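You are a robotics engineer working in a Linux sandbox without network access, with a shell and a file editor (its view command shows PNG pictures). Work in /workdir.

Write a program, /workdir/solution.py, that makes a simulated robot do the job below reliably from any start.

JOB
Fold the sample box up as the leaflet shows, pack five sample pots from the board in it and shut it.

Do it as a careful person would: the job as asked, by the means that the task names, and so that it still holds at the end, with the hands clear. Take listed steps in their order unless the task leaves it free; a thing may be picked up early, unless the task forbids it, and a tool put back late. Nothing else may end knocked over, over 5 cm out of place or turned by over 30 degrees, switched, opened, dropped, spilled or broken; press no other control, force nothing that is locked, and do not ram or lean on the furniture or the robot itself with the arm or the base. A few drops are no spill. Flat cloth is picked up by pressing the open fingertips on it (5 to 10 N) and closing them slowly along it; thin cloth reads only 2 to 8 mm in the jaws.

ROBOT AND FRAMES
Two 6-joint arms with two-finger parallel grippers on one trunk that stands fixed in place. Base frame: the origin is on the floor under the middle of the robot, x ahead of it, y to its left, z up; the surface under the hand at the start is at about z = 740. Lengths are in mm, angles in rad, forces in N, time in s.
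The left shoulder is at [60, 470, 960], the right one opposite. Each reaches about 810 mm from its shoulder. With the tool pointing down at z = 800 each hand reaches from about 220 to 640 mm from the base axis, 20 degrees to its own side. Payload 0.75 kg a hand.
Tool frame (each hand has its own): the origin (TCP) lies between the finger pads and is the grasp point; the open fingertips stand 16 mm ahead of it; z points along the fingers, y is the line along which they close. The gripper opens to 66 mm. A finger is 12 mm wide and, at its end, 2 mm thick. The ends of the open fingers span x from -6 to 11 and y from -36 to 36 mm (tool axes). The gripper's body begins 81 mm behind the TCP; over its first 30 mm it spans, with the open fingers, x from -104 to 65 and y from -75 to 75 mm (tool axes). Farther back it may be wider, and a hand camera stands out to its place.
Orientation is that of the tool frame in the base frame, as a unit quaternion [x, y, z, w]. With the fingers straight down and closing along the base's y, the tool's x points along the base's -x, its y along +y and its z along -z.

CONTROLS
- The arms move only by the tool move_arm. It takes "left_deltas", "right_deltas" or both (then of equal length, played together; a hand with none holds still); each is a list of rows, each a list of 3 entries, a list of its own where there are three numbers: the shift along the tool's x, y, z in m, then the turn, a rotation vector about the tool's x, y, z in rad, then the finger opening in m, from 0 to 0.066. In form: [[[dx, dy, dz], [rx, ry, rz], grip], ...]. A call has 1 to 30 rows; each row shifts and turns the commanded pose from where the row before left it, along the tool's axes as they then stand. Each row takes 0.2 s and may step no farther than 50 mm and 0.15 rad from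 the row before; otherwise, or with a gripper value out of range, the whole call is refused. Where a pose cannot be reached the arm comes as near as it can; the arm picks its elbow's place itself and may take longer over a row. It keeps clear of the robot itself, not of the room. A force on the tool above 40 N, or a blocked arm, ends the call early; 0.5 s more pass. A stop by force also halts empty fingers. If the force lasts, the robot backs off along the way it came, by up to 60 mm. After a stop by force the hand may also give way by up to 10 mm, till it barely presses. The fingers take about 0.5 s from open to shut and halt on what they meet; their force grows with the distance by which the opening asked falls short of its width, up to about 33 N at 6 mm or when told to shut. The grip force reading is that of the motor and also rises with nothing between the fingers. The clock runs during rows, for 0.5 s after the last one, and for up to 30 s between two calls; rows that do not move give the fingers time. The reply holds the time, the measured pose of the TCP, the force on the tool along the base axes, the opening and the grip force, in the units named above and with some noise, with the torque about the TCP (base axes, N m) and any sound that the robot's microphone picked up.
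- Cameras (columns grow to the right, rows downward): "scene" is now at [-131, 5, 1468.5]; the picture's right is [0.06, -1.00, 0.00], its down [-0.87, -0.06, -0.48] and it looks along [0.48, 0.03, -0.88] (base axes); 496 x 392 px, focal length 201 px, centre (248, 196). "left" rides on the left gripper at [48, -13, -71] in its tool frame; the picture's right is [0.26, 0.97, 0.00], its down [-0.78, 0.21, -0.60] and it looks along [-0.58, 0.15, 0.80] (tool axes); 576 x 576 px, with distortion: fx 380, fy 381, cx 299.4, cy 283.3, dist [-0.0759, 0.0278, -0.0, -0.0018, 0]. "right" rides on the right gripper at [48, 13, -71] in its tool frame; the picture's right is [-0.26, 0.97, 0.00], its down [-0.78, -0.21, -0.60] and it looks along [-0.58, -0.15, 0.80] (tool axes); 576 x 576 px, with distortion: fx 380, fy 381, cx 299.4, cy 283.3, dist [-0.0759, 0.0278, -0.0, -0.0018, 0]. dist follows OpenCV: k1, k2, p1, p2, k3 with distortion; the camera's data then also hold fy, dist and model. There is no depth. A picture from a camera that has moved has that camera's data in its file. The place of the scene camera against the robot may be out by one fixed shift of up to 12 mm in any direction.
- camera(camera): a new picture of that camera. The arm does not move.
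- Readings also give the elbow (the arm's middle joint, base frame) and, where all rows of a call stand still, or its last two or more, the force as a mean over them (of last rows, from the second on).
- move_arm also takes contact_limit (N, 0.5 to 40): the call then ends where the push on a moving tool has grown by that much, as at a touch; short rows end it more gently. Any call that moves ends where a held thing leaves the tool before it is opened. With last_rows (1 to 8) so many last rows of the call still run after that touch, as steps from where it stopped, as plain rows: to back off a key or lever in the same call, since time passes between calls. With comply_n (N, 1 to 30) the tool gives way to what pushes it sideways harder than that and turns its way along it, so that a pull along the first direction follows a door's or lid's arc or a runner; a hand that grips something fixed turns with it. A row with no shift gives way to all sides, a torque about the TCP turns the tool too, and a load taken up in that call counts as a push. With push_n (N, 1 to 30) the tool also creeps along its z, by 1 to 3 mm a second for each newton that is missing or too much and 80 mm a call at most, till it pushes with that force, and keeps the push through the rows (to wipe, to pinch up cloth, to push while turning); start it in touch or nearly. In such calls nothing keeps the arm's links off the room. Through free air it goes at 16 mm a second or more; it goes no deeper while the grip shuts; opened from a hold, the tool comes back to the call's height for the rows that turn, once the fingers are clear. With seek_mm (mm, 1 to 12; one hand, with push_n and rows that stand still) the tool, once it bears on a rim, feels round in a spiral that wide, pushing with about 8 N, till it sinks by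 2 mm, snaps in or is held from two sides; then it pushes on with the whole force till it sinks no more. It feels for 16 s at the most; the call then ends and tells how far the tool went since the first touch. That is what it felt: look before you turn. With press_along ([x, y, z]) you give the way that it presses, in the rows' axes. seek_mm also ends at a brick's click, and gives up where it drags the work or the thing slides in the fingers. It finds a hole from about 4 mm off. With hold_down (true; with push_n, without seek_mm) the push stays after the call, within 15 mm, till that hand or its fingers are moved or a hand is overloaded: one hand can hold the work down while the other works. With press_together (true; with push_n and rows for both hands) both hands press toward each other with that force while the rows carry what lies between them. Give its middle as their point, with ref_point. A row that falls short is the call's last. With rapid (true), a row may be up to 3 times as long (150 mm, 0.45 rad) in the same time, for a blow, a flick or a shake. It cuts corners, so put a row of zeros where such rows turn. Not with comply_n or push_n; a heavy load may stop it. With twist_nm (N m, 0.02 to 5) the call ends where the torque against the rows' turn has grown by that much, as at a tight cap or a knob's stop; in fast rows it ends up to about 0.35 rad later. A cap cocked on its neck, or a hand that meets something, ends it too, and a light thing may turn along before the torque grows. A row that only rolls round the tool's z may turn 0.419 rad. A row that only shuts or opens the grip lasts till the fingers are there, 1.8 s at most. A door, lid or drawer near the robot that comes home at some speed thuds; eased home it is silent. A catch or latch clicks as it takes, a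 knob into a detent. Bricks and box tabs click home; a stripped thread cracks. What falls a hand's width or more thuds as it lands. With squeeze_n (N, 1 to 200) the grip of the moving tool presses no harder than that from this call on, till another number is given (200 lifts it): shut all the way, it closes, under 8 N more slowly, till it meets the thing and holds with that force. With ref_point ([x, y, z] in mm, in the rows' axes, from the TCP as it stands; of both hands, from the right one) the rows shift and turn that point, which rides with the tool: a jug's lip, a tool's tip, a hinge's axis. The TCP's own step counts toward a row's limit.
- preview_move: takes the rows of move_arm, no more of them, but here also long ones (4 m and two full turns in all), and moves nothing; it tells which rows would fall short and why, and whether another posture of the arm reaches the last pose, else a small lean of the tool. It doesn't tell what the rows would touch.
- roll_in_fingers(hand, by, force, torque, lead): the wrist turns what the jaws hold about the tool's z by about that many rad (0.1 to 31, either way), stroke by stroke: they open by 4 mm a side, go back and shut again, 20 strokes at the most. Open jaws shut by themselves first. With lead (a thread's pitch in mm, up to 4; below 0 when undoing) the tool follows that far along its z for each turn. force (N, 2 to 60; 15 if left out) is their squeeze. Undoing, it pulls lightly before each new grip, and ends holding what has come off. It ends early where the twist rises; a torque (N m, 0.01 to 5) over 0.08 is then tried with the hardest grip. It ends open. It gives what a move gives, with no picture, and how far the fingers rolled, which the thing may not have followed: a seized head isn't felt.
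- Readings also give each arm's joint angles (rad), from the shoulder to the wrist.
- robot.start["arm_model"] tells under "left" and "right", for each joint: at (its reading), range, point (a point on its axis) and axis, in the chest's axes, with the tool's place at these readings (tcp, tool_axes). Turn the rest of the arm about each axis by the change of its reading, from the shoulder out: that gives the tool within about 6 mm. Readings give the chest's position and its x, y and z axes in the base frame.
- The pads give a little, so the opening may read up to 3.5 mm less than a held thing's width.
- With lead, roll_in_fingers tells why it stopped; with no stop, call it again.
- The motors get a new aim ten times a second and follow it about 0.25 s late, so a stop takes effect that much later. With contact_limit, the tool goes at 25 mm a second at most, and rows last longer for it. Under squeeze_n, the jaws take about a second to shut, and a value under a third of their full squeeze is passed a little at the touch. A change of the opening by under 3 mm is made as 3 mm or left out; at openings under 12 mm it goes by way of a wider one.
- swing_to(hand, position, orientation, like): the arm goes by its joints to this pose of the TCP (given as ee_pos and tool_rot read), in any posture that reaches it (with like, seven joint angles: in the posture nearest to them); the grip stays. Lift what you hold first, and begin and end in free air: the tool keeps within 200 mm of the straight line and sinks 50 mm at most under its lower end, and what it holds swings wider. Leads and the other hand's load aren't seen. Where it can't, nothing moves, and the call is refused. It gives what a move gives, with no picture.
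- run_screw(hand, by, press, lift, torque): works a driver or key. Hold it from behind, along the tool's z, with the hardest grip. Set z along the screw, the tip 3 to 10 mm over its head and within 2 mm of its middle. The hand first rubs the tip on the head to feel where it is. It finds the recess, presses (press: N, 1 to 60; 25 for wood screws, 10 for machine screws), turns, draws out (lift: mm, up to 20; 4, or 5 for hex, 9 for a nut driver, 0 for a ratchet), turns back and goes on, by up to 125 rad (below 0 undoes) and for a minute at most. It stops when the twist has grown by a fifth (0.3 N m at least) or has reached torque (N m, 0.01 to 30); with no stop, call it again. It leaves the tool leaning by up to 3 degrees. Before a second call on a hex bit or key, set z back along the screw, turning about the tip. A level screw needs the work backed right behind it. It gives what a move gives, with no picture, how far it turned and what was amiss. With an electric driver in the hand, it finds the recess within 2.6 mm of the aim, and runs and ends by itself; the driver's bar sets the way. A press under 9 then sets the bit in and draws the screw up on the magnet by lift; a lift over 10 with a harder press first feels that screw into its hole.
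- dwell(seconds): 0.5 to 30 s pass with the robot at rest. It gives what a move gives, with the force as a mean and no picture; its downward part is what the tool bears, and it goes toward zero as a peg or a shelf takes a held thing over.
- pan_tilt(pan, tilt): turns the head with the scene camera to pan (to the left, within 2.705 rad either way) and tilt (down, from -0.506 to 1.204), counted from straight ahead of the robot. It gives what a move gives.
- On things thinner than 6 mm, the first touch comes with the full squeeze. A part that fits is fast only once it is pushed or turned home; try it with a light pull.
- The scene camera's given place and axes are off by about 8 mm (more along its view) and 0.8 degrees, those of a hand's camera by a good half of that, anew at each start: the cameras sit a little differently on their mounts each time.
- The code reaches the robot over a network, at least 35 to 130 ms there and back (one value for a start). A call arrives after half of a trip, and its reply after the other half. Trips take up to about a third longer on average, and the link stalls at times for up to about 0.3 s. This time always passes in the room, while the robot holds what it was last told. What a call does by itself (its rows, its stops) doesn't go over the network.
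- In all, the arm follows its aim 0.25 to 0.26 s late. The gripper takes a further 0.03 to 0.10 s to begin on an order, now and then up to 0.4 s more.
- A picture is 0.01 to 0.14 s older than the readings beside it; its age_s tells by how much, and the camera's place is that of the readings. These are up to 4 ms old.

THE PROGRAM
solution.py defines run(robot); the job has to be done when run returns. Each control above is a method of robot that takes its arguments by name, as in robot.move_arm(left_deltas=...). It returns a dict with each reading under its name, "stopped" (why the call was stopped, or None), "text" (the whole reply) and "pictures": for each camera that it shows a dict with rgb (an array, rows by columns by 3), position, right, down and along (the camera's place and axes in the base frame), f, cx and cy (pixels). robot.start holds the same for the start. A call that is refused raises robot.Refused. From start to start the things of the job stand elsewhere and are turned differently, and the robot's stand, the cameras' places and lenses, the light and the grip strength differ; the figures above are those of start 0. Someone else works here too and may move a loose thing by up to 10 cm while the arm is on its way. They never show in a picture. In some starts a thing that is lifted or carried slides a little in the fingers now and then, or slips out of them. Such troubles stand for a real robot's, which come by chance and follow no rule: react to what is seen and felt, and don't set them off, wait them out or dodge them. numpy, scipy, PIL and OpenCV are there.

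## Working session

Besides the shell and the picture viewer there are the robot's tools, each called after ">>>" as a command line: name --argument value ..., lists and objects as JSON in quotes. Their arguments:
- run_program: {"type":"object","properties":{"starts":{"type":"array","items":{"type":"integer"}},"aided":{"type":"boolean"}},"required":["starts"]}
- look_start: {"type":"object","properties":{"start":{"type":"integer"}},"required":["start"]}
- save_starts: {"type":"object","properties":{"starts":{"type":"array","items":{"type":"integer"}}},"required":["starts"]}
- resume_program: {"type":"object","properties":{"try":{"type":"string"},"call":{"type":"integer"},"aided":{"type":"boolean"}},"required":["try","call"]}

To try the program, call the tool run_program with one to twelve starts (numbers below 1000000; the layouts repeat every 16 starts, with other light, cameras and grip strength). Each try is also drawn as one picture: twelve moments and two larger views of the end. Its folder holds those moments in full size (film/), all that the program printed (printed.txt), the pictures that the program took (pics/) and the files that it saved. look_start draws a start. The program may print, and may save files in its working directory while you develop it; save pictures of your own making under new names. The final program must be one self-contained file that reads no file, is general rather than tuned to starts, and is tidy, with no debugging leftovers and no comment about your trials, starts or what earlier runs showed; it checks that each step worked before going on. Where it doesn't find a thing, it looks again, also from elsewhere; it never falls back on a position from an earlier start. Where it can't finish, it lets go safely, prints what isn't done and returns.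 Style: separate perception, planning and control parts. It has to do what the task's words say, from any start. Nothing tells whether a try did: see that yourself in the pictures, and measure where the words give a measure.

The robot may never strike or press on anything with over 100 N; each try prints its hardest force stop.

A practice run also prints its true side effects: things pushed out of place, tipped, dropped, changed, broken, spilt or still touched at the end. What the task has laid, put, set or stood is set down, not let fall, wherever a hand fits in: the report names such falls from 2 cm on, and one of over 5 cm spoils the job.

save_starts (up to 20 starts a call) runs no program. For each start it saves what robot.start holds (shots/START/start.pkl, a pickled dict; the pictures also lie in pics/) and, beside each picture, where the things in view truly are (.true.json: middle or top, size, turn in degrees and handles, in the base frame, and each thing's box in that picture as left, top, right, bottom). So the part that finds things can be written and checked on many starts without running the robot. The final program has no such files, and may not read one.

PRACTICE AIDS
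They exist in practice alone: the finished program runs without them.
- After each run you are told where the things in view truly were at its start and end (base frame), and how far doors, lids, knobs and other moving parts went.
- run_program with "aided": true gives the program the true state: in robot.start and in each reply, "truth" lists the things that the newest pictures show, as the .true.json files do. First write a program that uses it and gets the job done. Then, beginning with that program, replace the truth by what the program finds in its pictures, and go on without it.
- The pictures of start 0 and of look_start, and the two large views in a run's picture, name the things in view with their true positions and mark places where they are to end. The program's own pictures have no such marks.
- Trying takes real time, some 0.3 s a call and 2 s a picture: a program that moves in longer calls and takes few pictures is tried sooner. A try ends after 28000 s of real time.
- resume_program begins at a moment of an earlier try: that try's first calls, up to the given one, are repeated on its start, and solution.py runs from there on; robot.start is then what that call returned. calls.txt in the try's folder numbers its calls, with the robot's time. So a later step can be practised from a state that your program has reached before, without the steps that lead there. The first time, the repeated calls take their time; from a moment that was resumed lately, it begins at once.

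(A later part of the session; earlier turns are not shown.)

```bash
cd /workdir; cat src/a_base.py
```

```text
"""Fold a roll-end sample box, pack five pots in it and shut it.

Parts: geometry, models (arms, hands, box), perception, planning, control, and the job itself.
Lengths are in mm. Joint angles are in rad, all other angles in degrees. The box frame has its origin on the table
under the middle of the base panel, Y toward the lid and X to the right as seen from the front wall.
"""
import contextlib
import functools
import itertools
import re
from dataclasses import dataclass, field, replace

import cv2
import numpy as np
from scipy.ndimage import map_coordinates
from scipy.sparse import coo_matrix
from scipy.sparse.csgraph import dijkstra
from scipy.spatial.distance import cdist
from scipy.spatial.transform import Rotation, Slerp


class Trouble(Exception):
    """A step cannot go on as it was planned."""


# ======================================================================================================================
# Geometry
# ======================================================================================================================

X, Y, Z = np.eye(3)


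def sind(angle):
    return np.sin(np.radians(angle))


def cosd(angle):
    return np.cos(np.radians(angle))


def unit(v):
    v = np.asarray(v, float)
    return v / np.maximum(np.linalg.norm(v, axis=-1, keepdims=True), 1e-12)


def spin(axis, angle):
    """Rotation matrices about coordinate axis 0, 1 or 2 for any array of angles in rad."""
    angle = np.asarray(angle, float)
    i, j = (axis + 1) % 3, (axis + 2) % 3
    rot = np.zeros(angle.shape + (3, 3))
    rot[..., axis, axis] = 1
    rot[..., i, i] = rot[..., j, j] = np.cos(angle)
    rot[..., j, i] = np.sin(angle)
    rot[..., i, j] = -rot[..., j, i]
    return rot


def turn(axis, degrees):
    return spin(axis, np.radians(degrees))


def from_rotvec(v):
    return cv2.Rodrigues(np.asarray(v, float))[0]


def to_rotvec(rot):
    return Rotation.from_matrix(rot).as_rotvec()


def rotate(rot, v):
    return (rot @ np.asarray(v, float)[..., None])[..., 0]


def wrap(degrees):
    return (degrees + 180.0) % 360.0 - 180.0


def vectors(x, y, z):
    return np.stack(np.broadcast_arrays(x, y, z), axis=-1).astype(float)


def ramp(start, end, step):
    """Even values after start, up to and with end, at most step apart."""
    start, end = np.asarray(start, float), np.asarray(end, float)
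    count = max(1, int(np.ceil(np.linalg.norm(end - start) / step)))
    return np.linspace(start, end, count + 1)[1:]


def polyline(points, step):
    points = np.asarray(points, float)
    return np.concatenate([points[:1]] + [ramp(a, b, step) for a, b in zip(points, points[1:])])


@dataclass
class Frame:
    origin: np.ndarray
    rot: np.ndarray

    @staticmethod
    def flat(x, y, yaw, z=0.0):
        return Frame(np.array([x, y, z], float), turn(2, yaw))

    @staticmethod
    def of_step(step):
        """The frame that is shifted by the first three numbers and turned by the last three."""
        return Frame(np.array(step[:3], float), from_rotvec(np.radians(step[3:])))

    def __matmul__(self, inner):
        return Frame(self.out(inner.origin), self.rot @ inner.rot)

    def inverse(self):
        return Frame(self.into(np.zeros(3)), self.rot.T)

    def out(self, points):
        return np.asarray(points, float) @ self.rot.T + self.origin

    def into(self, points):
        return (np.asarray(points, float) - self.origin) @ self.rot


@dataclass
class Solid:
    """A block whose upright edges may be rounded off, up to a cylinder."""
    frame: Frame
    half: tuple
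    rounding: float = 0.0

    def distance(self, points):
        beyond = np.abs(self.frame.into(points)) - self.half
        flat = beyond[..., :2] + self.rounding
        side = np.hypot(*np.moveaxis(np.maximum(flat, 0), -1, 0)) + np.minimum(flat.max(-1), 0) - self.rounding
        top = beyond[..., 2]
        return np.hypot(np.maximum(side, 0), np.maximum(top, 0)) + np.minimum(np.maximum(side, top), 0)

    def hides(self, eye, points, margin=0.0):
        start = self.frame.into(eye)
        ray = self.frame.into(points) - start + 1e-9
        half = np.add(self.half, margin)
        one, other = (-half - start) / ray, (half - start) / ray
        return np.maximum(np.minimum(one, other).max(-1), 0) < np.minimum(np.maximum(one, other).min(-1), 1)


# ======================================================================================================================
# Models: arms and hands
# ======================================================================================================================

HANDS = ('left', 'right')
OTHER = {'left': 'right', 'right': 'left'}
TABLE_Z = 740.0
SHOULDER = {'left': np.array([60.0, 470.0, 960.0]), 'right': np.array([60.0, -470.0, 960.0])}
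UPPER_ARM, FOREARM, WRIST_TO_TCP = np.array([59.5, 0.0, 300.0]), 300.0, 199.8
JOINT_RANGE = np.array([[-3.054, 3.054], [-1.815, 1.2217], [0.3, 3.107], [-3.054, 3.054], [0.25, 2.199], [-3.054, 3.054]])
JOINT_STIFFNESS = np.array([75.0, 262.0, 330.0, 70.0, 145.0, 18.0])
FULL_GAP, TIP_AHEAD, PADS = 66.0, 16.0, np.array([4.0, 0.0, 8.0])
TABLE = Solid(Frame.flat(510, 200, 0, TABLE_Z), (290, 500, 100))
PLINTH = Solid(Frame.flat(-67, 0, 0, 805), (250, 700, 33))


class Arm:
    """Where the links of one arm are, for an array of joint angles."""

    def __init__(self, hand, q):
        q = np.asarray(q, float)
        waist = spin(2, q[..., 0])
        upper = waist @ spin(1, q[..., 1])
        fore = upper @ spin(1, q[..., 2])
        rolled = fore @ spin(2, q[..., 3])
        self.rot = rolled @ spin(1, q[..., 4]) @ spin(2, q[..., 5])
        self.shoulder = np.broadcast_to(SHOULDER[hand], q.shape[:-1] + (3,))
        self.elbow = self.shoulder + upper @ UPPER_ARM
        self.wrist = self.elbow + fore[..., 2] * FOREARM
        self.tcp = self.wrist + self.rot[..., 2] * WRIST_TO_TCP
        self.axes = np.stack([waist[..., 2], waist[..., 1], waist[..., 1], fore[..., 2], rolled[..., 1],
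                              self.rot[..., 2]], axis=-2)
        self.pivots = np.stack([self.shoulder] * 2 + [self.elbow] + [self.wrist] * 3, axis=-2)

    def torques(self, point, force):
        """Joint torques in N m that go with a force at a point of the hand."""
        levers = np.cross(self.axes, point[..., None, :] - self.pivots)
        return (levers * np.asarray(force, float)[..., None, :]).sum(-1) / 1000

    def weight_torques(self):
        fore = self.wrist - self.elbow
        masses = [(0.8, self.shoulder + 0.75 * (self.elbow - self.shoulder), 1), (0.35, self.elbow + 0.35 * fore, 2),
                  (0.42, self.elbow + 0.83 * fore, 3), (0.12, self.wrist + 46 * self.rot[..., 2], 4),
                  (0.75, self.wrist + self.rot @ np.array([-10.0, 0.0, 110.0]), 5)]
        return sum(self.torques(place, -9.81 * mass * Z) * (np.arange(6) <= last) for mass, place, last in masses)

    def balls(self, gap):
        """Centres of the balls that cover fingers, hand and forearm, in the order of BALL_RADII."""
        hand = hand_balls(gap) @ np.swapaxes(self.rot, -1, -2) + self.tcp[..., None, :]
        fore = self.wrist[..., None, :] + FOREARM_BALLS[:, None] * (self.elbow - self.wrist)[..., None, :]
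        return np.concatenate([hand, fore], axis=-2)


def solve_arm(hand, tcp, rot):
    """Joint angles for tool poses, elbow up and wrist bent down. Beyond its length the arm is stretched out."""
    x, y, z = np.moveaxis(tcp - rot[..., 2] * WRIST_TO_TCP - SHOULDER[hand], -1, 0)
    upper, offset = np.linalg.norm(UPPER_ARM), np.arctan2(UPPER_ARM[0], UPPER_ARM[2])
    cosine = np.clip((x * x + y * y + z * z - upper ** 2 - FOREARM ** 2) / (2 * upper * FOREARM), -1, 1)
    bend = np.arccos(cosine)
    waist = np.arctan2(y, x)
    shoulder = np.arctan2(np.hypot(x, y), z) - np.arctan2(FOREARM * np.sin(bend), upper + FOREARM * cosine) - offset
    wrist = np.swapaxes(spin(2, waist) @ spin(1, shoulder + bend + offset), -1, -2) @ rot
    return np.stack([waist, shoulder, bend + offset, np.arctan2(wrist[..., 1, 2], wrist[..., 0, 2]),
                     np.arccos(np.clip(wrist[..., 2, 2], -1, 1)), np.arctan2(wrist[..., 2, 1], -wrist[..., 2, 0])], -1)


def cover_hand():
    """Balls (x, y, z, radius) in the tool frame, for shut fingers, and the finger that each one rides on."""
    finger = [(x, y, z, r) for xs, y, z, r in [((1, 7), 1.7, 13, 2.6), ((-1, 9), 4, 4, 4), ((-3, 10), 6, -6, 6),
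                                               ((-5, 12), 9, -18, 8), ((-10, 3, 16), 13, -33, 10),
                                               ((-16, 2, 19), 16, -48, 12), ((-10, 10), 17, -64, 12)] for x in xs]
    body = [(x, y, -85, 13) for x in (-9, 9) for y in (-64, -43, -21, 0, 21, 43, 64)]
    body += [(x, y, z, 20) for x in (-19, -2) for y in (-13, 13) for z in (-110, -135)]
    body += [(x, y, z, 17) for x, z in ((-97, -113), (-76, -121), (-50, -118)) for y in (-9, 9)]
    body += [(x, y, -84, 14) for x in (32, 52) for y in (-13, 13)]
    body += [(-3, 0, z, 40) for z in (-165, -195)]
    balls = [(x, side * y, z, r) for side in (-1, 1) for x, y, z, r in finger] + body
    return np.array(balls, float), np.repeat([-1.0, 1.0, 0.0], [len(finger), len(finger), len(body)])


HAND_BALLS, BALL_SIDES = cover_hand()
FOREARM_BALLS = np.linspace(0.15, 0.9, 6)
BALL_RADII = np.r_[HAND_BALLS[:, 3], np.full(len(FOREARM_BALLS), 36.0)]
ON_FINGER = np.r_[BALL_SIDES != 0, np.zeros(len(FOREARM_BALLS), bool)]


def hand_balls(gap):
    return HAND_BALLS[:, :3] + np.multiply.outer(np.asarray(gap, float) / 2, BALL_SIDES)[..., None] * Y


def hand_rot(heading=0.0, tilt=0.0, lean=0.0, flip=1):
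    """Fingers down, closing along the heading; the wrist tilts toward the heading and leans to the left of it.

    The finger at flip * y of the tool is the one that lies ahead."""
    upright = np.array([[0.0, flip, 0.0], [flip, 0.0, 0.0], [0.0, 0.0, -1.0]])
    return turn(2, heading) @ turn(1, tilt) @ turn(0, -np.asarray(lean, float)) @ upright


def fingertip(rot, side=0, gap=0.0):
    """In the tool frame, the lowest point of one finger's end (side +-1) or the point between the two (side 0)."""
    return vectors(4 - 5 * np.clip(10 * rot[..., 2, 0], -1, 1), np.multiply(side, gap) / 2, TIP_AHEAD)


@dataclass
class Stroke:
    """Poses of a hand in a row, with the finger gap, the opening to ask for, and the force to exert at the tip."""
    tcp: np.ndarray
    rot: np.ndarray
    tip: np.ndarray
    gap: np.ndarray
    grip: np.ndarray
    force: np.ndarray

    @staticmethod
    def of_tip(points, rot, gap=0.0, side=0, grip=None, force=(0, 0, 0)):
        points, rot = np.atleast_2d(np.asarray(points, float)), np.asarray(rot, float).reshape(-1, 3, 3)
        count = max(len(points), len(rot), np.size(gap), np.size(grip), len(np.atleast_2d(force)))
        rot, gap = np.broadcast_to(rot, (count, 3, 3)), np.broadcast_to(np.asarray(gap, float), count)
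        points = np.broadcast_to(points, (count, 3))
        grip = np.clip(np.broadcast_to(gap if grip is None else grip, count), 0, FULL_GAP)
        return Stroke(points - rotate(rot, fingertip(rot, side, gap)), rot, points, gap, grip,
                      np.broadcast_to(np.asarray(force, float), (count, 3)))

    @staticmethod
    def of_pads(points, rot, gap=0.0):
        """Poses with the middle of the finger pads at these points."""
        return Stroke.of_tip(points + rotate(rot, fingertip(rot) - PADS), rot, gap)

    def __len__(self):
        return len(self.tcp)

    def __add__(self, other):
        return Stroke(*(np.concatenate(pair) for pair in zip(vars(self).values(), vars(other).values())))

    def __getitem__(self, rows):
        rows = [rows] if np.isscalar(rows) else rows
        return Stroke(*(part[rows] for part in vars(self).values()))

    def placed(self, frame):
        return Stroke(frame.out(self.tcp), frame.rot @ self.rot, frame.out(self.tip), self.gap, self.grip,
                      self.force @ frame.rot.T)

    def shifted(self, by):
        return replace(self, tcp=self.tcp + by, tip=self.tip + by)

    def turned(self, rot):
        """The same way of the tip, with the hand turned about it."""
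        return replace(self, tcp=self.tip + (self.tcp - self.tip) @ rot.T, rot=rot @ self.rot)

    def onward(self, by, step):
        """A straight move on from the last pose."""
        shifts = ramp(np.zeros(3), by, step)
        return self[[-1] * len(shifts)].shifted(shifts)

    def pushing(self, force):
        return replace(self, force=np.broadcast_to(np.asarray(force, float), self.force.shape))

    def opened(self, gap):
        return replace(self, gap=np.full(len(self), float(gap)), grip=np.full(len(self), float(gap)))


# ======================================================================================================================
# Models: the box and the things around it
# ======================================================================================================================

CARD = 3.0
POT_RADIUS, POT_HEIGHT, POT_LID, POT_COUNT = 21.0, 25.0, 9.0, 5
BOARD_HALF = (80.0, 120.0, 4.5)
LEAFLET_SHEET = np.array([(-210, -96.5, 0), (210, -96.5, 0), (210, 40, 265), (-210, 40, 265)])
TAB_SPAN, TAB_LENGTH, SLOT_SPAN, SLOT_ROW = (39, 72), 2.8, (38, 74), (-69.5, -65.5)


@dataclass
class Panel:
    """A panel of the flat blank: its outline, the middle of its crease, and the heading from it to its parent."""
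    parent: str
    crease: tuple
    heading: float
    outline: list

    def __post_init__(self):
        self.outline = np.array(self.outline, float)
        self.frame = Frame.flat(*self.crease, self.heading)
        self.length = -self.frame.into(vectors(*self.outline.T, 0))[:, 0].min()

    def mirrored(self):
        return Panel(self.parent.replace('right', 'left'), (-self.crease[0], self.crease[1]), 180 - self.heading,
                     self.outline[::-1] * (-1, 1))

    def folded(self, angle):
        """The move that takes the flat panel to this angle against its parent."""
        hinge = self.frame.origin + Z * CARD / 2
        rot = self.frame.rot @ turn(1, angle) @ self.frame.rot.T
        return Frame(hinge - rot @ hinge, rot)


def cut_blank():
    def both(half):
        return half + [(-x, y) for x, y in half[::-1]]

    panels = {
        'base': Panel('', (0, 0), 0, both([(101.5, -74), (101.5, 74)])),
        'right side': Panel('base', (101.5, 0), 180, [(101.5, -70.7), (150.8, -70.7), (150.8, 70.8), (101.5, 70.8)]),
        'right front ear': Panel('right side', (126, -70.7), 90,
                                 [(104.2, -70.7), (104.2, -129.8), (139, -129.8), (148.7, -110), (148.7, -70.7)]),
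        'right back ear': Panel('right side', (126, 70.8), -90,
                                [(103.5, 70.8), (148.5, 70.8), (148.5, 108.5), (138.5, 128.6), (103.5, 128.6)]),
        'front wall': Panel('base', (0, -74), 90, both([(102.4, -123.4), (102.4, -74)])),
        'wall top': Panel('front wall', (0, -123.4), 90, both([(98.3, -130.1), (98.5, -123.4)])),
        'inner wall': Panel('wall top', (0, -130.1), 90, both([(96.7, -175.6), (98.3, -130.1)])),
        'back wall': Panel('base', (0, 74), -90, both([(101.3, 74), (101.3, 123.2)])),
        'lid': Panel('back wall', (0, 123.2), -90, both([(96.8, 123.2), (96.8, 261.2)])),
        'right lid wing': Panel('lid', (96.8, 207), 180, [(96.8, 129), (106.5, 133), (115.8, 140.7), (125.7, 153.5),
                                                          (136.4, 174.6), (136.4, 239), (96.8, 253.8)]),
        'lid flap': Panel('lid', (0, 261.5), -90, both([(90.8, 261.5), (79.3, 300)])),
    }
    panels.update({name.replace('right', 'left'): p.mirrored() for name, p in panels.items() if 'right' in name})
    return panels


PANELS = cut_blank()


def lineage(name):
    """A panel and those that it hangs on."""
    return [name] + lineage(PANELS[name].parent) if name else []


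@dataclass
class Box:
    x: float
    y: float
    yaw: float
    angles: dict = field(default_factory=lambda: dict.fromkeys(list(PANELS)[1:], 0.0))

    @property
    def frame(self):
        return on_table(self.place)

    @property
    def place(self):
        return np.array([self.x, self.y, self.yaw])

    def at(self, place):
        return Box(*map(float, place), dict(self.angles))

    def bent(self, angles):
        return Box(self.x, self.y, self.yaw, {**self.angles, **angles})

    def panel_frames(self):
        """For each panel, the frame that takes its points in the flat blank to where they now are."""
        frames = {'base': self.frame}
        for name, angle in self.angles.items():
            frames[name] = frames[PANELS[name].parent] @ PANELS[name].folded(angle)
        return frames

    def solids(self):
        result = {}
        for name, frame in self.panel_frames().items():
            low, high = PANELS[name].outline.min(0), PANELS[name].outline.max(0)
            result[name] = Solid(frame @ Frame.flat(*(low + high) / 2, 0, CARD / 2), (*(high - low) / 2, CARD / 2))
        return result

    def raised_solids(self):
        return {name: solid for name, solid in self.solids().items() if solid.frame.origin[2] > TABLE_Z + 1.5 * CARD}

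    def rim(self, step, hung_on=('base',)):
        """Points along the outlines of these panels and of all that hang on them."""
        rims = [frame.out(polyline(vectors(*np.r_[PANELS[name].outline, PANELS[name].outline[:1]].T, CARD / 2), step)[1:])
                for name, frame in self.panel_frames().items() if set(lineage(name)) & set(hung_on)]
        return np.concatenate([np.empty((0, 3)), *rims])


def apart(box, other):
    """How far the corners of two bases lie from each other, at the most."""
    corners = vectors(*PANELS['base'].outline.T, 0)
    return np.linalg.norm(box.frame.out(corners) - other.frame.out(corners), axis=1).max()


def on_table(place):
    return Frame.flat(*place, TABLE_Z)


def board_solid(place):
    return Solid(on_table(place) @ Frame.flat(0, 0, 0, BOARD_HALF[2]), BOARD_HALF)


def leaflet_solids(place):
    """The leaning sheet and the plate that it stands on."""
    if place is None:
        return []
    (half, foot, _), (_, top, height) = LEAFLET_SHEET[1:3]
    sheet = Frame(np.array([0, (foot + top) / 2, height / 2]), turn(0, np.degrees(np.arctan2(height, top - foot))))
    return [Solid(on_table(place) @ sheet, (half, np.hypot(height, top - foot) / 2, 2)),
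            Solid(on_table(place) @ Frame.flat(0, 0, 0, 10), (half, -foot, 10))]


def pot_solid(foot, margin=0.0):
    radius, half = POT_RADIUS + margin, POT_HEIGHT / 2
    return Solid(Frame.flat(foot[0], foot[1], 0, foot[2] + half), (radius, radius, half + margin), radius)


@dataclass
class World:
    """All that is known of the table: places of box, board and leaflet, feet of loose pots, spots of packed ones."""
    box: Box
    board: np.ndarray
    leaflet: np.ndarray
    pots: list
    packed: list = field(default_factory=list)

    def fixtures(self):
        return [PLINTH, board_solid(self.board), *leaflet_solids(self.leaflet), *map(pot_solid, self.pots)]

    def screens(self):
        """The things that may hide a part of the box."""
        return self.fixtures()[1:] + self.contents()

    def contents(self):
        return [pot_solid(self.box.frame.out([x, y, CARD])) for x, y in self.packed]

    def foot(self, x, y):
        """The point on which a pot would stand here: in the box, on the board or on the table."""
        point = np.array([x, y, TABLE_Z])
        return point + Z * (CARD if self.in_box(point) else 2 * BOARD_HALF[2] * (board_solid(self.board).distance(point + Z) < 0))

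    def in_box(self, point):
        return bool((np.abs(self.box.frame.into(point)[:2]) < PANELS['base'].outline.max(0)).all())

    def may_stand(self, x, y):
        """Whether a pot outside the box can be here."""
        point = self.foot(x, y) + POT_HEIGHT * Z
        return not self.in_box(point) and all(solid.distance(point) > 0 for solid in [PLINTH, *leaflet_solids(self.leaflet)])

    def without(self, pot):
        return replace(self, pots=[other for other in self.pots if np.linalg.norm(other - pot) > POT_RADIUS])

    def bent(self, angles):
        return replace(self, box=self.box.bent(angles))

    def at(self, place):
        return replace(self, box=self.box.at(place))
```

```bash
cd /workdir; sed -n 1,270p src/b_vision.py
```

```text
# ======================================================================================================================
# Perception: models of the things are laid over the pictures and moved until their edges match
# ======================================================================================================================

# How the logarithms of red, green and blue rise from the surroundings into a thing; UNKNOWN takes any change.
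CARD_TONE, BOARD_TONE, WHITE_TONE, UNKNOWN = np.array([[-1.2, 3.4, -1.2], [-3, 6.3, -3], [0, 0, 0.8], [0, 0, 0]])
ANY_TONES = np.array([[0, 1, 0], [-1, 2, -1], [1.5, 0, -1.5]], np.float32)
CLEAR_EDGE = 0.2
JOINT_DOUBT = np.radians([0.5, 1.2, 1.5, 2.0, 3.0, 2.0])
MOUNT_DOUBT = {'scene': (8, 8, 8, 0.8, 0.8, 0.8), 'left': (4, 4, 4, 0.3, 0.3, 0.3), 'right': (4, 4, 4, 0.3, 0.3, 0.3)}
POSE_DOUBT = (0.8, 0.8, 0.8, 0.2, 0.2, 0.2)
SEARCHED = (440, 0), (250, 560)


@dataclass
class Calibration:
    """Where a camera is said to sit on its hand, and how the arm and the camera differ from what is said."""
    seat: Frame = None
    joints: np.ndarray = field(default_factory=lambda: np.zeros(6))
    shift: np.ndarray = field(default_factory=lambda: np.zeros(3))
    mount: np.ndarray = field(default_factory=lambda: np.zeros(6))


def read_pose(reading, hand):
    return np.array(reading[hand + '_ee_pos'], float), Rotation.from_quat(reading[hand + '_tool_rot']).as_matrix()


def read_joints(reading, hand):
    return solve_arm(hand, *read_pose(reading, hand))


def read_gap(reading, hand):
    return float(np.clip(reading[hand + '_finger_gap'], 0, FULL_GAP))


def read_camera(picture):
    axes = Rotation.from_matrix(np.column_stack([picture['right'], picture['down'], picture['along']]))
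    return Frame(np.array(picture['position'], float), axes.as_matrix())


def first_calibrations(start):
    seats = {hand: Frame(*read_pose(start, hand)).inverse() @ read_camera(start['pictures'][hand]) for hand in HANDS}
    return {camera: Calibration(seats.get(camera)) for camera in ('scene',) + HANDS}


class View:
    """One picture and the place of the camera that took it."""

    def __init__(self, camera, picture, reading, calibrations):
        self.camera, self.calibrations = camera, calibrations
        self.tones = np.log(cv2.GaussianBlur(picture['rgb'].astype(np.float32), (0, 0), 0.8) + 10)
        self.focal = np.array([picture['f'], picture.get('fy', picture['f'])])
        self.centre = np.array([picture['cx'], picture['cy']])
        self.distortion = np.array(picture.get('dist', np.zeros(5)), float)
        self.joints = {hand: read_joints(reading, hand) for hand in HANDS}
        self.gaps = {hand: read_gap(reading, hand) for hand in HANDS}
        self.mounted = calibrations[camera].seat or read_camera(picture)
        if camera in HANDS:
            tool = read_camera(picture) @ self.mounted.inverse()
            self.joints[camera] = solve_arm(camera, tool.origin, tool.rot)
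        self.nudge = np.zeros(6)
        self.blind = self.find_blind()

    def carrier(self):
        """The true frame of the hand that carries the camera."""
        if self.camera not in HANDS:
            return Frame.flat(0, 0, 0)
        calibration = self.calibrations[self.camera]
        arm = Arm(self.camera, self.joints[self.camera] + calibration.joints)
        return Frame(arm.tcp + calibration.shift, arm.rot) @ Frame.of_step(self.nudge)

    def frame(self):
        return self.carrier() @ self.mounted @ Frame.of_step(self.calibrations[self.camera].mount)

    def project(self, points):
        """Pixels of points given in the camera's frame."""
        flat = points[..., :2] / np.maximum(points[..., 2:], 1)
        x, y = flat[..., 0], flat[..., 1]
        k1, k2, p1, p2, _ = self.distortion
        r2 = np.minimum(x * x + y * y, 2.5)
        skew = np.stack([2 * p1 * x * y + p2 * (r2 + 2 * x * x), p1 * (r2 + 2 * y * y) + 2 * p2 * x * y], -1)
        return (flat * (1 + k1 * r2 + k2 * r2 * r2)[..., None] + skew) * self.focal + self.centre

    def rays(self, pixels):
        matrix = np.array([[self.focal[0], 0, self.centre[0]], [0, self.focal[1], self.centre[1]], Z])
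        flat = cv2.undistortPoints(np.asarray(pixels, float).reshape(-1, 1, 2), matrix, self.distortion)[:, 0]
        return unit(vectors(*flat.T, 1)) @ self.frame().rot.T

    def find_blind(self, cell=4):
        """The pixels in which the robot itself, or the rim of the picture, is in the way."""
        rows, columns = self.tones.shape[:2]
        grid = np.stack(np.meshgrid(np.arange(cell / 2, columns, cell), np.arange(cell / 2, rows, cell)), -1)
        eye, rays = self.frame().origin, self.rays(grid)
        blind = PLINTH.hides(eye, eye + 1500 * rays, 6)
        for hand in HANDS:
            if hand == self.camera:
                centres, radii = self.carrier().out(hand_balls(self.gaps[hand])) - eye, HAND_BALLS[:, 3] + 3
                centres, radii = centres[BALL_SIDES != 0], radii[BALL_SIDES != 0]
            else:
                arm = Arm(hand, self.joints[hand] + self.calibrations[hand].joints)
                centres, radii = arm.balls(self.gaps[hand]) - eye, BALL_RADII + 8
            ahead = np.maximum(rays @ centres.T, 0)
            blind |= ((centres ** 2).sum(-1) - ahead ** 2 < radii ** 2).any(-1)
        blind = cv2.resize(blind.reshape(grid.shape[:2]).astype(np.uint8), (columns, rows), interpolation=0)
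        return np.pad(blind[3:-3, 3:-3], 3, constant_values=1) > 0

    def index(self, pixels):
        rows, columns = self.blind.shape
        return (np.clip(pixels[..., 1] + 0.5, 0, rows - 1).astype(int),
                np.clip(pixels[..., 0] + 0.5, 0, columns - 1).astype(int))

    def match(self, inner, outer, tone):
        """For each row of pairs of points in the camera's frame, how well the pairs lie across edges."""
        inner, outer = self.index(self.project(inner)), self.index(self.project(outer))
        strength = edge_strength(self.tones[inner] - self.tones[outer], tone) / CLEAR_EDGE
        return (np.clip(strength - 0.4, -0.4, 1) * ~(self.blind[inner] | self.blind[outer])).mean(-1)


def edge_strength(change, tone):
    strength = (change * tone).sum(-1)
    return strength if tone.any(-1).all() else np.where(tone.any(-1), strength, np.linalg.norm(change @ ANY_TONES.T, axis=-1))


@dataclass
class Edges:
    """Points on the edges of a thing, each with the way along and out of the edge, its tone and the part it is on."""
    points: np.ndarray
    along: np.ndarray
    outward: np.ndarray
    tone: np.ndarray
    part: np.ndarray

    @staticmethod
    def of_outline(corners, step, tone, part=0, closed=True):
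        """For corners that run counterclockwise round a flat face."""
        corners = np.asarray(corners, float)
        ends = np.roll(corners, -1, axis=0)
        normal = unit(np.cross(corners - corners[0], ends - corners[0]).sum(0))
        points, along = [], []
        for a, b in zip(corners, ends if closed else ends[:-1]):
            count = int(np.linalg.norm(b - a) / step + 0.3)
            points += [a + (b - a) * (i + 0.5) / count for i in range(count)]
            along += [unit(b - a)] * count
        return Edges(np.array(points), np.array(along), np.cross(along, normal), np.tile(tone, (len(points), 1)),
                     np.full(len(points), part))

    def __len__(self):
        return len(self.points)

    def __add__(self, other):
        return Edges(*(np.concatenate(pair) for pair in zip(vars(self).values(), vars(other).values())))

    def __getitem__(self, chosen):
        return Edges(*(part[chosen] for part in vars(self).values()))

    def placed(self, frames):
        origins, rots = np.array([f.origin for f in frames])[self.part], np.array([f.rot for f in frames])[self.part]
        return Edges(rotate(rots, self.points) + origins, rotate(rots, self.along), rotate(rots, self.outward),
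                     self.tone, np.zeros_like(self.part))


class Shape:
    """A rigid thing on the table, with the numbers that place it: x, y and yaw."""

    def __init__(self, values, outline=None):
        self.values, self.outline = np.array(values, float), outline

    def frames(self, view):
        return [on_table(self.values[:3])]

    def edges(self, view):
        return self.outline


def trace_blank():
    """The edges of all panels, and for each point on a crease the number of the panel that turns about it."""
    def rectangle(xs, ys):
        return vectors(np.take(sorted(xs), (0, 1, 1, 0)), np.take(sorted(ys), (0, 0, 1, 1)), CARD)

    names, traced, creases = list(PANELS), [], []
    for number, (name, panel) in enumerate(PANELS.items()):
        corners = vectors(*panel.outline.T, CARD)
        if cv2.contourArea(panel.outline.astype(np.float32), oriented=True) < 0:
            corners = corners[::-1]
        edges = Edges.of_outline(corners, 5, CARD_TONE, number)
        crease = np.zeros(len(edges), int)
        for other, neighbour in enumerate(PANELS.values()):
            beyond = (edges.points + 1.2 * edges.outward)[:, :2]
            meets = [cv2.pointPolygonTest(neighbour.outline.astype(np.float32), tuple(p), False) > 0 for p in beyond]
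            if other != number:
                crease[meets] = max(number, other)
        if name == 'inner wall':
            on_tab = (np.abs(np.abs(edges.points[:, 0]) - np.mean(TAB_SPAN)) < np.ptp(TAB_SPAN) / 2)
            edges.points[on_tab & (edges.outward[:, 1] < -0.9), 1] -= TAB_LENGTH
        traced.append(edges)
        creases.append(crease)
    for side in (-1, 1):
        slot = Edges.of_outline(rectangle(np.multiply(side, SLOT_SPAN), SLOT_ROW), 4, -CARD_TONE, names.index('base'))
        traced.append(slot)
        creases.append(np.zeros(len(slot), int))
    return sum(traced[1:], traced[0]), np.concatenate(creases)


BLANK_EDGES, BLANK_CREASES = trace_blank()


class BoxShape(Shape):
    """The box, with the angle of every panel after its place. Panels in doubt, and what hangs on them, are left out."""

    def __init__(self, box, in_doubt=()):
        super().__init__(np.r_[box.place, list(box.angles.values())])
        self.shown = np.array([not set(lineage(name)) & set(in_doubt) for name in PANELS])

    @property
    def box(self):
        return Box(*self.values[:3], dict(zip(list(PANELS)[1:], self.values[3:])))

    def frames(self, view):
        return list(self.box.panel_frames().values())

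    def edges(self, view):
        frames, eye = self.frames(view), view.frame().origin
        angles = np.r_[90.0, self.values[3:]]
        marked = (np.abs(angles[BLANK_CREASES]) > 30) & self.shown[BLANK_CREASES] & self.shown[BLANK_EDGES.part]
        edges, creased = BLANK_EDGES[marked], BLANK_CREASES[marked] > 0
        raised = np.array([frame.rot[2, 2] < 0.97 or frame.out(PANELS[name].frame.origin)[2] > TABLE_Z + 8
                           for name, frame in zip(PANELS, frames)])[edges.part]
        edges.tone[raised | creased] = UNKNOWN
        edges.points[raised, 2] = CARD / 2
        placed = edges.placed(frames)
        near = placed.points + 5 * unit(eye - placed.points)
        hidden = [solid.hides(eye, near) & (edges.part != part)
                  for part, solid in enumerate(self.box.solids().values()) if self.shown[part]]
        return edges[~np.any(hidden, axis=0)]


class PotShape(Shape):
    """A pot, placed by x, y, an idle yaw and the height of its foot over the table."""

    def frames(self, view):
        return [Frame.flat(*self.values[:2], 0, TABLE_Z + self.values[3])]

    def edges(self, view):
        circle = np.linspace(0, 360, 36, endpoint=False)
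        outward = vectors(cosd(circle), sind(circle), 0)
        rim = Edges(POT_RADIUS * outward + POT_HEIGHT * Z, np.cross(Z, outward), outward,
                    np.tile(WHITE_TONE, (len(circle), 1)), np.zeros(len(circle), int))
        rim.points[outward @ self.frames(view)[0].into(view.frame().origin) > POT_RADIUS, 2] -= POT_LID
        return rim


class Fingers(Shape):
    """The two open fingers of the hand that carries the camera."""

    def frames(self, view):
        return [view.carrier()]

    def edges(self, view):
        lines = []
        for side in (-1, 1):
            inner, outer = vectors([-1.14, 9.12], side * (view.gaps[view.camera] / 2 - 0.18), TIP_AHEAD)
            corners = [inner + vectors(-10.2, 2.4 * side, -30), inner, outer, outer + vectors(5, 10.7 * side, -25)]
            lines.append(Edges.of_outline(corners, 1.6, UNKNOWN, closed=False))
        return lines[0] + lines[1]


class Sighting:
    """One thing in one view: where its edges should show, and where edges do show nearby."""
```

```bash
cd /workdir; sed -n 270,520p src/b_vision.py
```

```text
    """One thing in one view: where its edges should show, and where edges do show nearby."""

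    def __init__(self, view, shape, screens=()):
        self.view, self.shape, self.screens = view, shape, screens

    def visible(self):
        edges = self.shape.edges(self.view)
        points, frame = edges.placed(self.shape.frames(self.view)).points, self.view.frame()
        local = frame.into(points)
        seen = local[:, 2] > 20
        if not isinstance(self.shape, Fingers):
            seen &= ~self.view.blind[self.view.index(self.view.project(local))]
        for solid in self.screens:
            seen &= ~solid.hides(frame.origin, points)
        return edges[seen]

    def pixels(self, offset=0.0):
        points = self.edges.placed(self.shape.frames(self.view)).points
        return self.view.project(self.view.frame().into(points + offset))

    def measure(self, reach):
        self.edges = self.visible()
        placed, pixels = self.edges.placed(self.shape.frames(self.view)), self.pixels()
        self.normals = unit(self.pixels(placed.along) - pixels)[:, ::-1] * (1, -1)
        self.normals *= np.sign(((self.pixels(placed.outward) - pixels) * self.normals).sum(-1) + 1e-9)[:, None]
        self.found, self.weights = pixels, np.zeros(len(pixels))
        if not len(pixels):
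            return
        steps = np.arange(-reach - 1.5, reach + 1.6, 0.5)
        line = (pixels[:, None] + steps[:, None] * self.normals[:, None]).astype(np.float32)
        tones = cv2.remap(self.view.tones, line, None, cv2.INTER_LINEAR, borderMode=cv2.BORDER_REPLICATE)
        strength, steps = edge_strength(tones[:, :-4] - tones[:, 4:], self.edges.tone[:, None]), steps[2:-2]
        best = np.argmax((strength * np.exp(-0.5 * (steps / reach) ** 2))[:, 1:-1], axis=1) + 1
        before, peak, after = (strength[np.arange(len(best)), best + k] for k in (-1, 0, 1))
        between = np.clip((before - after) / np.minimum(before + after - 2 * peak, -1e-6) / 2, -1, 1)
        self.found = pixels + (steps[best] + between / 2)[:, None] * self.normals
        self.weights = np.clip(2 * peak / CLEAR_EDGE - 0.3, 0, 1)

    def misses(self):
        return ((self.found - self.pixels()) * self.normals).sum(-1)

    def agreement(self):
        """For each visible point of an edge, how far the picture bears it out."""
        self.measure(4)
        return self.weights * (np.abs(self.misses()) < 2.2)


def adjust(sightings, unknowns, reaches):
    """Changes the unknowns, given as (values, expected values, doubts), until the models' edges lie on the pictures'."""
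    free = [(values, i, mean, doubt) for values, means, doubts in unknowns
            for i, (mean, doubt) in enumerate(zip(np.broadcast_to(means, len(values)).tolist(), doubts)) if doubt > 0]
    for reach in reaches:
        for sighting in sightings:
            sighting.measure(reach)
        misses, weights = np.concatenate([s.misses() for s in sightings]), np.concatenate([s.weights for s in sightings])
        slopes = np.zeros((len(misses), len(free)))
        for column, (values, i, _, doubt) in enumerate(free):
            values[i] += doubt / 100
            slopes[:, column] = 100 * (misses - np.concatenate([s.misses() for s in sightings]))
            values[i] -= doubt / 100
        astray, step = np.array([(mean - values[i]) / doubt for values, i, mean, doubt in free]), np.zeros(len(free))
        for _ in range(8):
            trust = slopes.T * weights / (1 + ((misses - slopes @ step) / (reach / 4)) ** 2) / 4
            step = np.linalg.solve(trust @ slopes + np.eye(len(free)), trust @ misses + astray)
        for (values, i, _, doubt), change in zip(free, step):
            values[i] += change * doubt


def grid(*axes):
    return np.stack(np.meshgrid(*axes, indexing='ij'), -1).reshape(-1, len(axes))


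def around(middle, reach, step):
    return middle + step * np.arange(-round(reach / step), round(reach / step) + 1)


def rate_places(view, shape, places, slack, count=110):
    """How well the picture shows the thing at each of many places (x, y, yaw), give or take the slack."""
    edges = shape.edges(view).placed(shape.frames(view))
    edges = edges[np.unique(np.linspace(0, len(edges) - 1, count).astype(int))]
    home, camera = on_table(shape.values[:3]), view.frame()
    pairs = [home.into(edges.points + way * slack * edges.outward) for way in (-1, 1)]
    ratings = []
    for some in np.array_split(places, len(places) // 2000 + 1):
        rots, origins = np.swapaxes(turn(2, some[:, 2]), 1, 2), vectors(some[:, :1], some[:, 1:2], TABLE_Z)
        ratings.append(view.match(*(camera.into(points @ rots + origins) for points in pairs), edges.tone))
    return np.concatenate(ratings)


def search(view, shape, places, step, yaw_step):
    """Puts the thing at the best of these places, which lie a step apart; tells how well it shows there."""
    ratings = rate_places(view, shape, places, step)
    best = places[np.argsort(ratings)[-40:]]
    finer = (best[:, None] + grid(*[around(0, s / 2, s / 4) for s in (step, step, yaw_step)])).reshape(-1, 3)
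    ratings = rate_places(view, shape, finer, max(step / 2, 3.0), 300)
    shape.values[:3] = finer[np.argmax(ratings)]
    return ratings.max()


def align(view, shape, reach):
    """Turns a hand's view by up to so many degrees, till the thing shows where it is held to be."""
    edges = Sighting(view, shape).visible().placed(shape.frames(view))
    camera, hand = view.frame(), view.carrier()
    turns = grid(around(0, reach, 0.8), around(0, reach, 0.8), around(0, reach, 2.0))
    rots = Rotation.from_rotvec(turns, degrees=True).as_matrix()
    slack = 0.014 * np.linalg.norm(edges.points - camera.origin, axis=1, keepdims=True)
    ratings = view.match(*(camera.into(edges.points + way * slack * edges.outward) @ rots for way in (-1, 1)), edges.tone)
    rot = view.mounted.rot @ rots[np.argmax(ratings)] @ view.mounted.rot.T
    pivot = hand.into(camera.origin)
    view.nudge[:] = np.r_[pivot - rot @ pivot, np.degrees(to_rotvec(rot))]
    view.blind = view.find_blind()


def match_view(view, shape, screens):
    """Finds how far a hand is from where it reads, from a thing of known place; tells how well the thing then shows."""
    align(view, shape, 7)
    sighting = Sighting(view, shape, screens)
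    adjust([sighting], [(view.nudge, 0, (25, 25, 25, 4, 4, 4))], (12, 8, 5, 3))
    return sighting.agreement().mean()


def find_mount(view):
    """From the sight of its own fingers, finds where a hand's camera sits."""
    fingers, mount = Fingers([]), view.calibrations[view.camera].mount
    sighting = Sighting(view, fingers)
    mount[:] = 0
    sighting.measure(1)
    shifts = grid(around(0, 13, 1), around(0, 12, 1), around(0, 14, 2))
    pixels = view.project(view.mounted.into(sighting.edges.points) - shifts[:, None])
    tones = cv2.GaussianBlur(view.tones, (0, 0), 1.5)
    change = tones[view.index(pixels - 3 * sighting.normals)] - tones[view.index(pixels + 3 * sighting.normals)]
    mount[:3] = shifts[np.argmax(np.minimum(edge_strength(change, UNKNOWN), 0.4).mean(-1))]
    adjust([sighting], [(mount, 0, MOUNT_DOUBT[view.camera])], (8, 5, 3))
    return sighting.agreement().mean()


def calibrate(views, shape):
    """Finds the errors of the arms and cameras, together with the place of the box, from several views of it."""
    calibrations, sightings = views[0].calibrations, [Sighting(view, shape) for view in views]
    unknowns = [(shape.values, shape.values, (30, 30, 10))]
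    for camera in sorted({view.camera for view in views}):
        unknowns.append((calibrations[camera].mount, 0, MOUNT_DOUBT[camera]))
        if camera in HANDS:
            unknowns += [(calibrations[camera].joints, 0, JOINT_DOUBT), (calibrations[camera].shift, 0, (1.5, 1.5, 1.5))]
    for view in views:
        if view.camera in HANDS:
            sightings.append(Sighting(view, Fingers([])))
            unknowns.append((view.nudge, 0, POSE_DOUBT))
    adjust(sightings, unknowns, (5, 4, 3))
    return [s.agreement().mean() for s in sightings]


def find_blank(view):
    shape = BoxShape(Box(400, 0, 0))
    search(view, shape, grid(np.arange(190, 680, 14.0), np.arange(-480, 560, 14.0), np.arange(-180, 180, 6.0)), 14, 6)
    sighting = Sighting(view, shape)
    adjust([sighting], [(shape.values, shape.values, (30, 30, 10))], (3, 2))
    return shape if sighting.agreement().sum() > 130 else None


def find_pots(view, middle, reach, foot, least=0.45):
    """The pots that stand at this height near a place, the clearest first."""
    eye = view.frame().origin
    step = max(2.0, np.linalg.norm(eye - vectors(*middle, TABLE_Z)) / 250)
    places = grid(around(middle[0], reach[0], step), around(middle[1], reach[1], step), [0.0])
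    ratings = rate_places(view, PotShape([*middle, 0, foot]), places, 2 + step / 2)
    pots = []
    while ratings.max() > least and len(pots) < 2 * POT_COUNT:
        pot = PotShape([*places[np.argmax(ratings)], foot])
        adjust([Sighting(view, pot)], [(pot.values, pot.values, (5, 5))], (4, 3))
        ratings[np.linalg.norm(places[:, :2] - pot.values[:2], axis=1) < 1.7 * POT_RADIUS] = -1
        pots.append(vectors(*pot.values[:2], TABLE_Z + foot))
    return pots


def board_shape(place):
    corners = vectors(*(np.array([(-1, -1), (1, -1), (1, 1), (-1, 1)]) * BOARD_HALF[:2]).T, 2 * BOARD_HALF[2])
    return Shape(place, Edges.of_outline(corners, 5, BOARD_TONE))


def find_board(view, pots):
    middle = np.median(pots, axis=0)
    shape = board_shape([*middle[:2], 0])
    places = grid(around(middle[0], 60, 6), around(middle[1], 60, 6), np.arange(0, 180, 3.0))
    inside = np.abs(rotate(turn(2, -places[:, 2:]), np.array(pots) - vectors(places[:, :1], places[:, 1:2], 0)))
    carried = (inside[..., :2] < np.array(BOARD_HALF[:2]) - POT_RADIUS / 2).all(-1).sum(-1)
    search(view, shape, places[carried == carried.max()], 6, 3)
    adjust([Sighting(view, shape, map(pot_solid, pots))], [(shape.values, shape.values, (4, 4, 2))], (2,))
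    return shape.values


def refind_board(view, place):
    """The board stays where it was unless it shows clearly better somewhere near."""
    shape = board_shape(place)
    before = search(view, shape, np.array([place]), 6, 3)
    after = search(view, shape, grid(around(place[0], 114, 6), around(place[1], 114, 6), around(place[2], 30, 3)), 6, 3)
    return shape.values if after > before + 0.1 else place


def find_leaflet(view):
    """The place of the leaflet, which faces the robot, or None."""
    shape = Shape([600, 400, -90], Edges.of_outline(LEAFLET_SHEET, 8, WHITE_TONE))
    places = grid(np.arange(300, 950, 16.0), np.arange(-800, 800, 16.0), np.arange(-150, -29, 5.0))
    if search(view, shape, places, 16, 5) < 0.4:
        return None
    adjust([Sighting(view, shape)], [(shape.values, shape.values, (10, 10, 4))], (3, 2))
    return shape.values


def find_world(view, box):
    """The things around the blank, or None if the pots on their board do not show."""
    pots = find_pots(view, *SEARCHED, 2 * BOARD_HALF[2], 0.5)[:POT_COUNT]
    return World(box, find_board(view, pots), find_leaflet(view), pots) if len(pots) > 2 else None


def fit_box(view, box, screens, reaches=(12, 8, 5, 3), in_doubt=()):
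    """Fits a box that is nearly right to a view, and tells how well the view bears it out, from 0 to 1."""
    shape = BoxShape(box, in_doubt)
    sighting = Sighting(view, shape, screens)
    doubts = [6, 6, 2] + [4 * (angle > 10) for angle in box.angles.values()]
    adjust([sighting], [(shape.values, shape.values.copy(), doubts), (view.nudge, 0, POSE_DOUBT)], reaches)
    agreement = sighting.agreement()
    weights = 1 + sighting.edges.tone.any(-1)
    return shape.box, (weights * agreement).sum() / (weights.sum() + 20)


def find_box(view, box, screens, reach, sweep, in_doubt=()):
    """Looks for the box, in the shape that it is held to have, within so many mm and degrees of its last place."""
    shape = BoxShape(box, in_doubt)
    step = np.linalg.norm(view.frame().origin - box.frame.origin) / 60
    yaw_step = step / 2.5
    search(view, shape, grid(around(box.x, reach, step), around(box.y, reach, step), around(box.yaw, sweep, yaw_step)), step, yaw_step)
    return fit_box(view, shape.box, screens, (6, 4, 3), in_doubt)


def find_angles(sights, screens, in_doubt):
    """The angles of the panels in doubt, from views that are each given with the box as it was found in them."""
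    def support(name, angle, rest):
        total = 0.0
        for view, box in sights:
            sighting = Sighting(view, BoxShape(box.bent({**angles, name: angle}), rest), screens)
            agreement = sighting.agreement()
            total += (agreement[np.array([name in lineage(other) for other in PANELS])[sighting.edges.part]] - 0.6).sum()
        return total

    angles = {}
    for number, name in enumerate(in_doubt, 1):
        tried = np.arange(0, 115, min(3.0, 300 / PANELS[name].length))
        angles[name] = max(tried, key=lambda angle: support(name, angle, in_doubt[number:]))
    return angles
```

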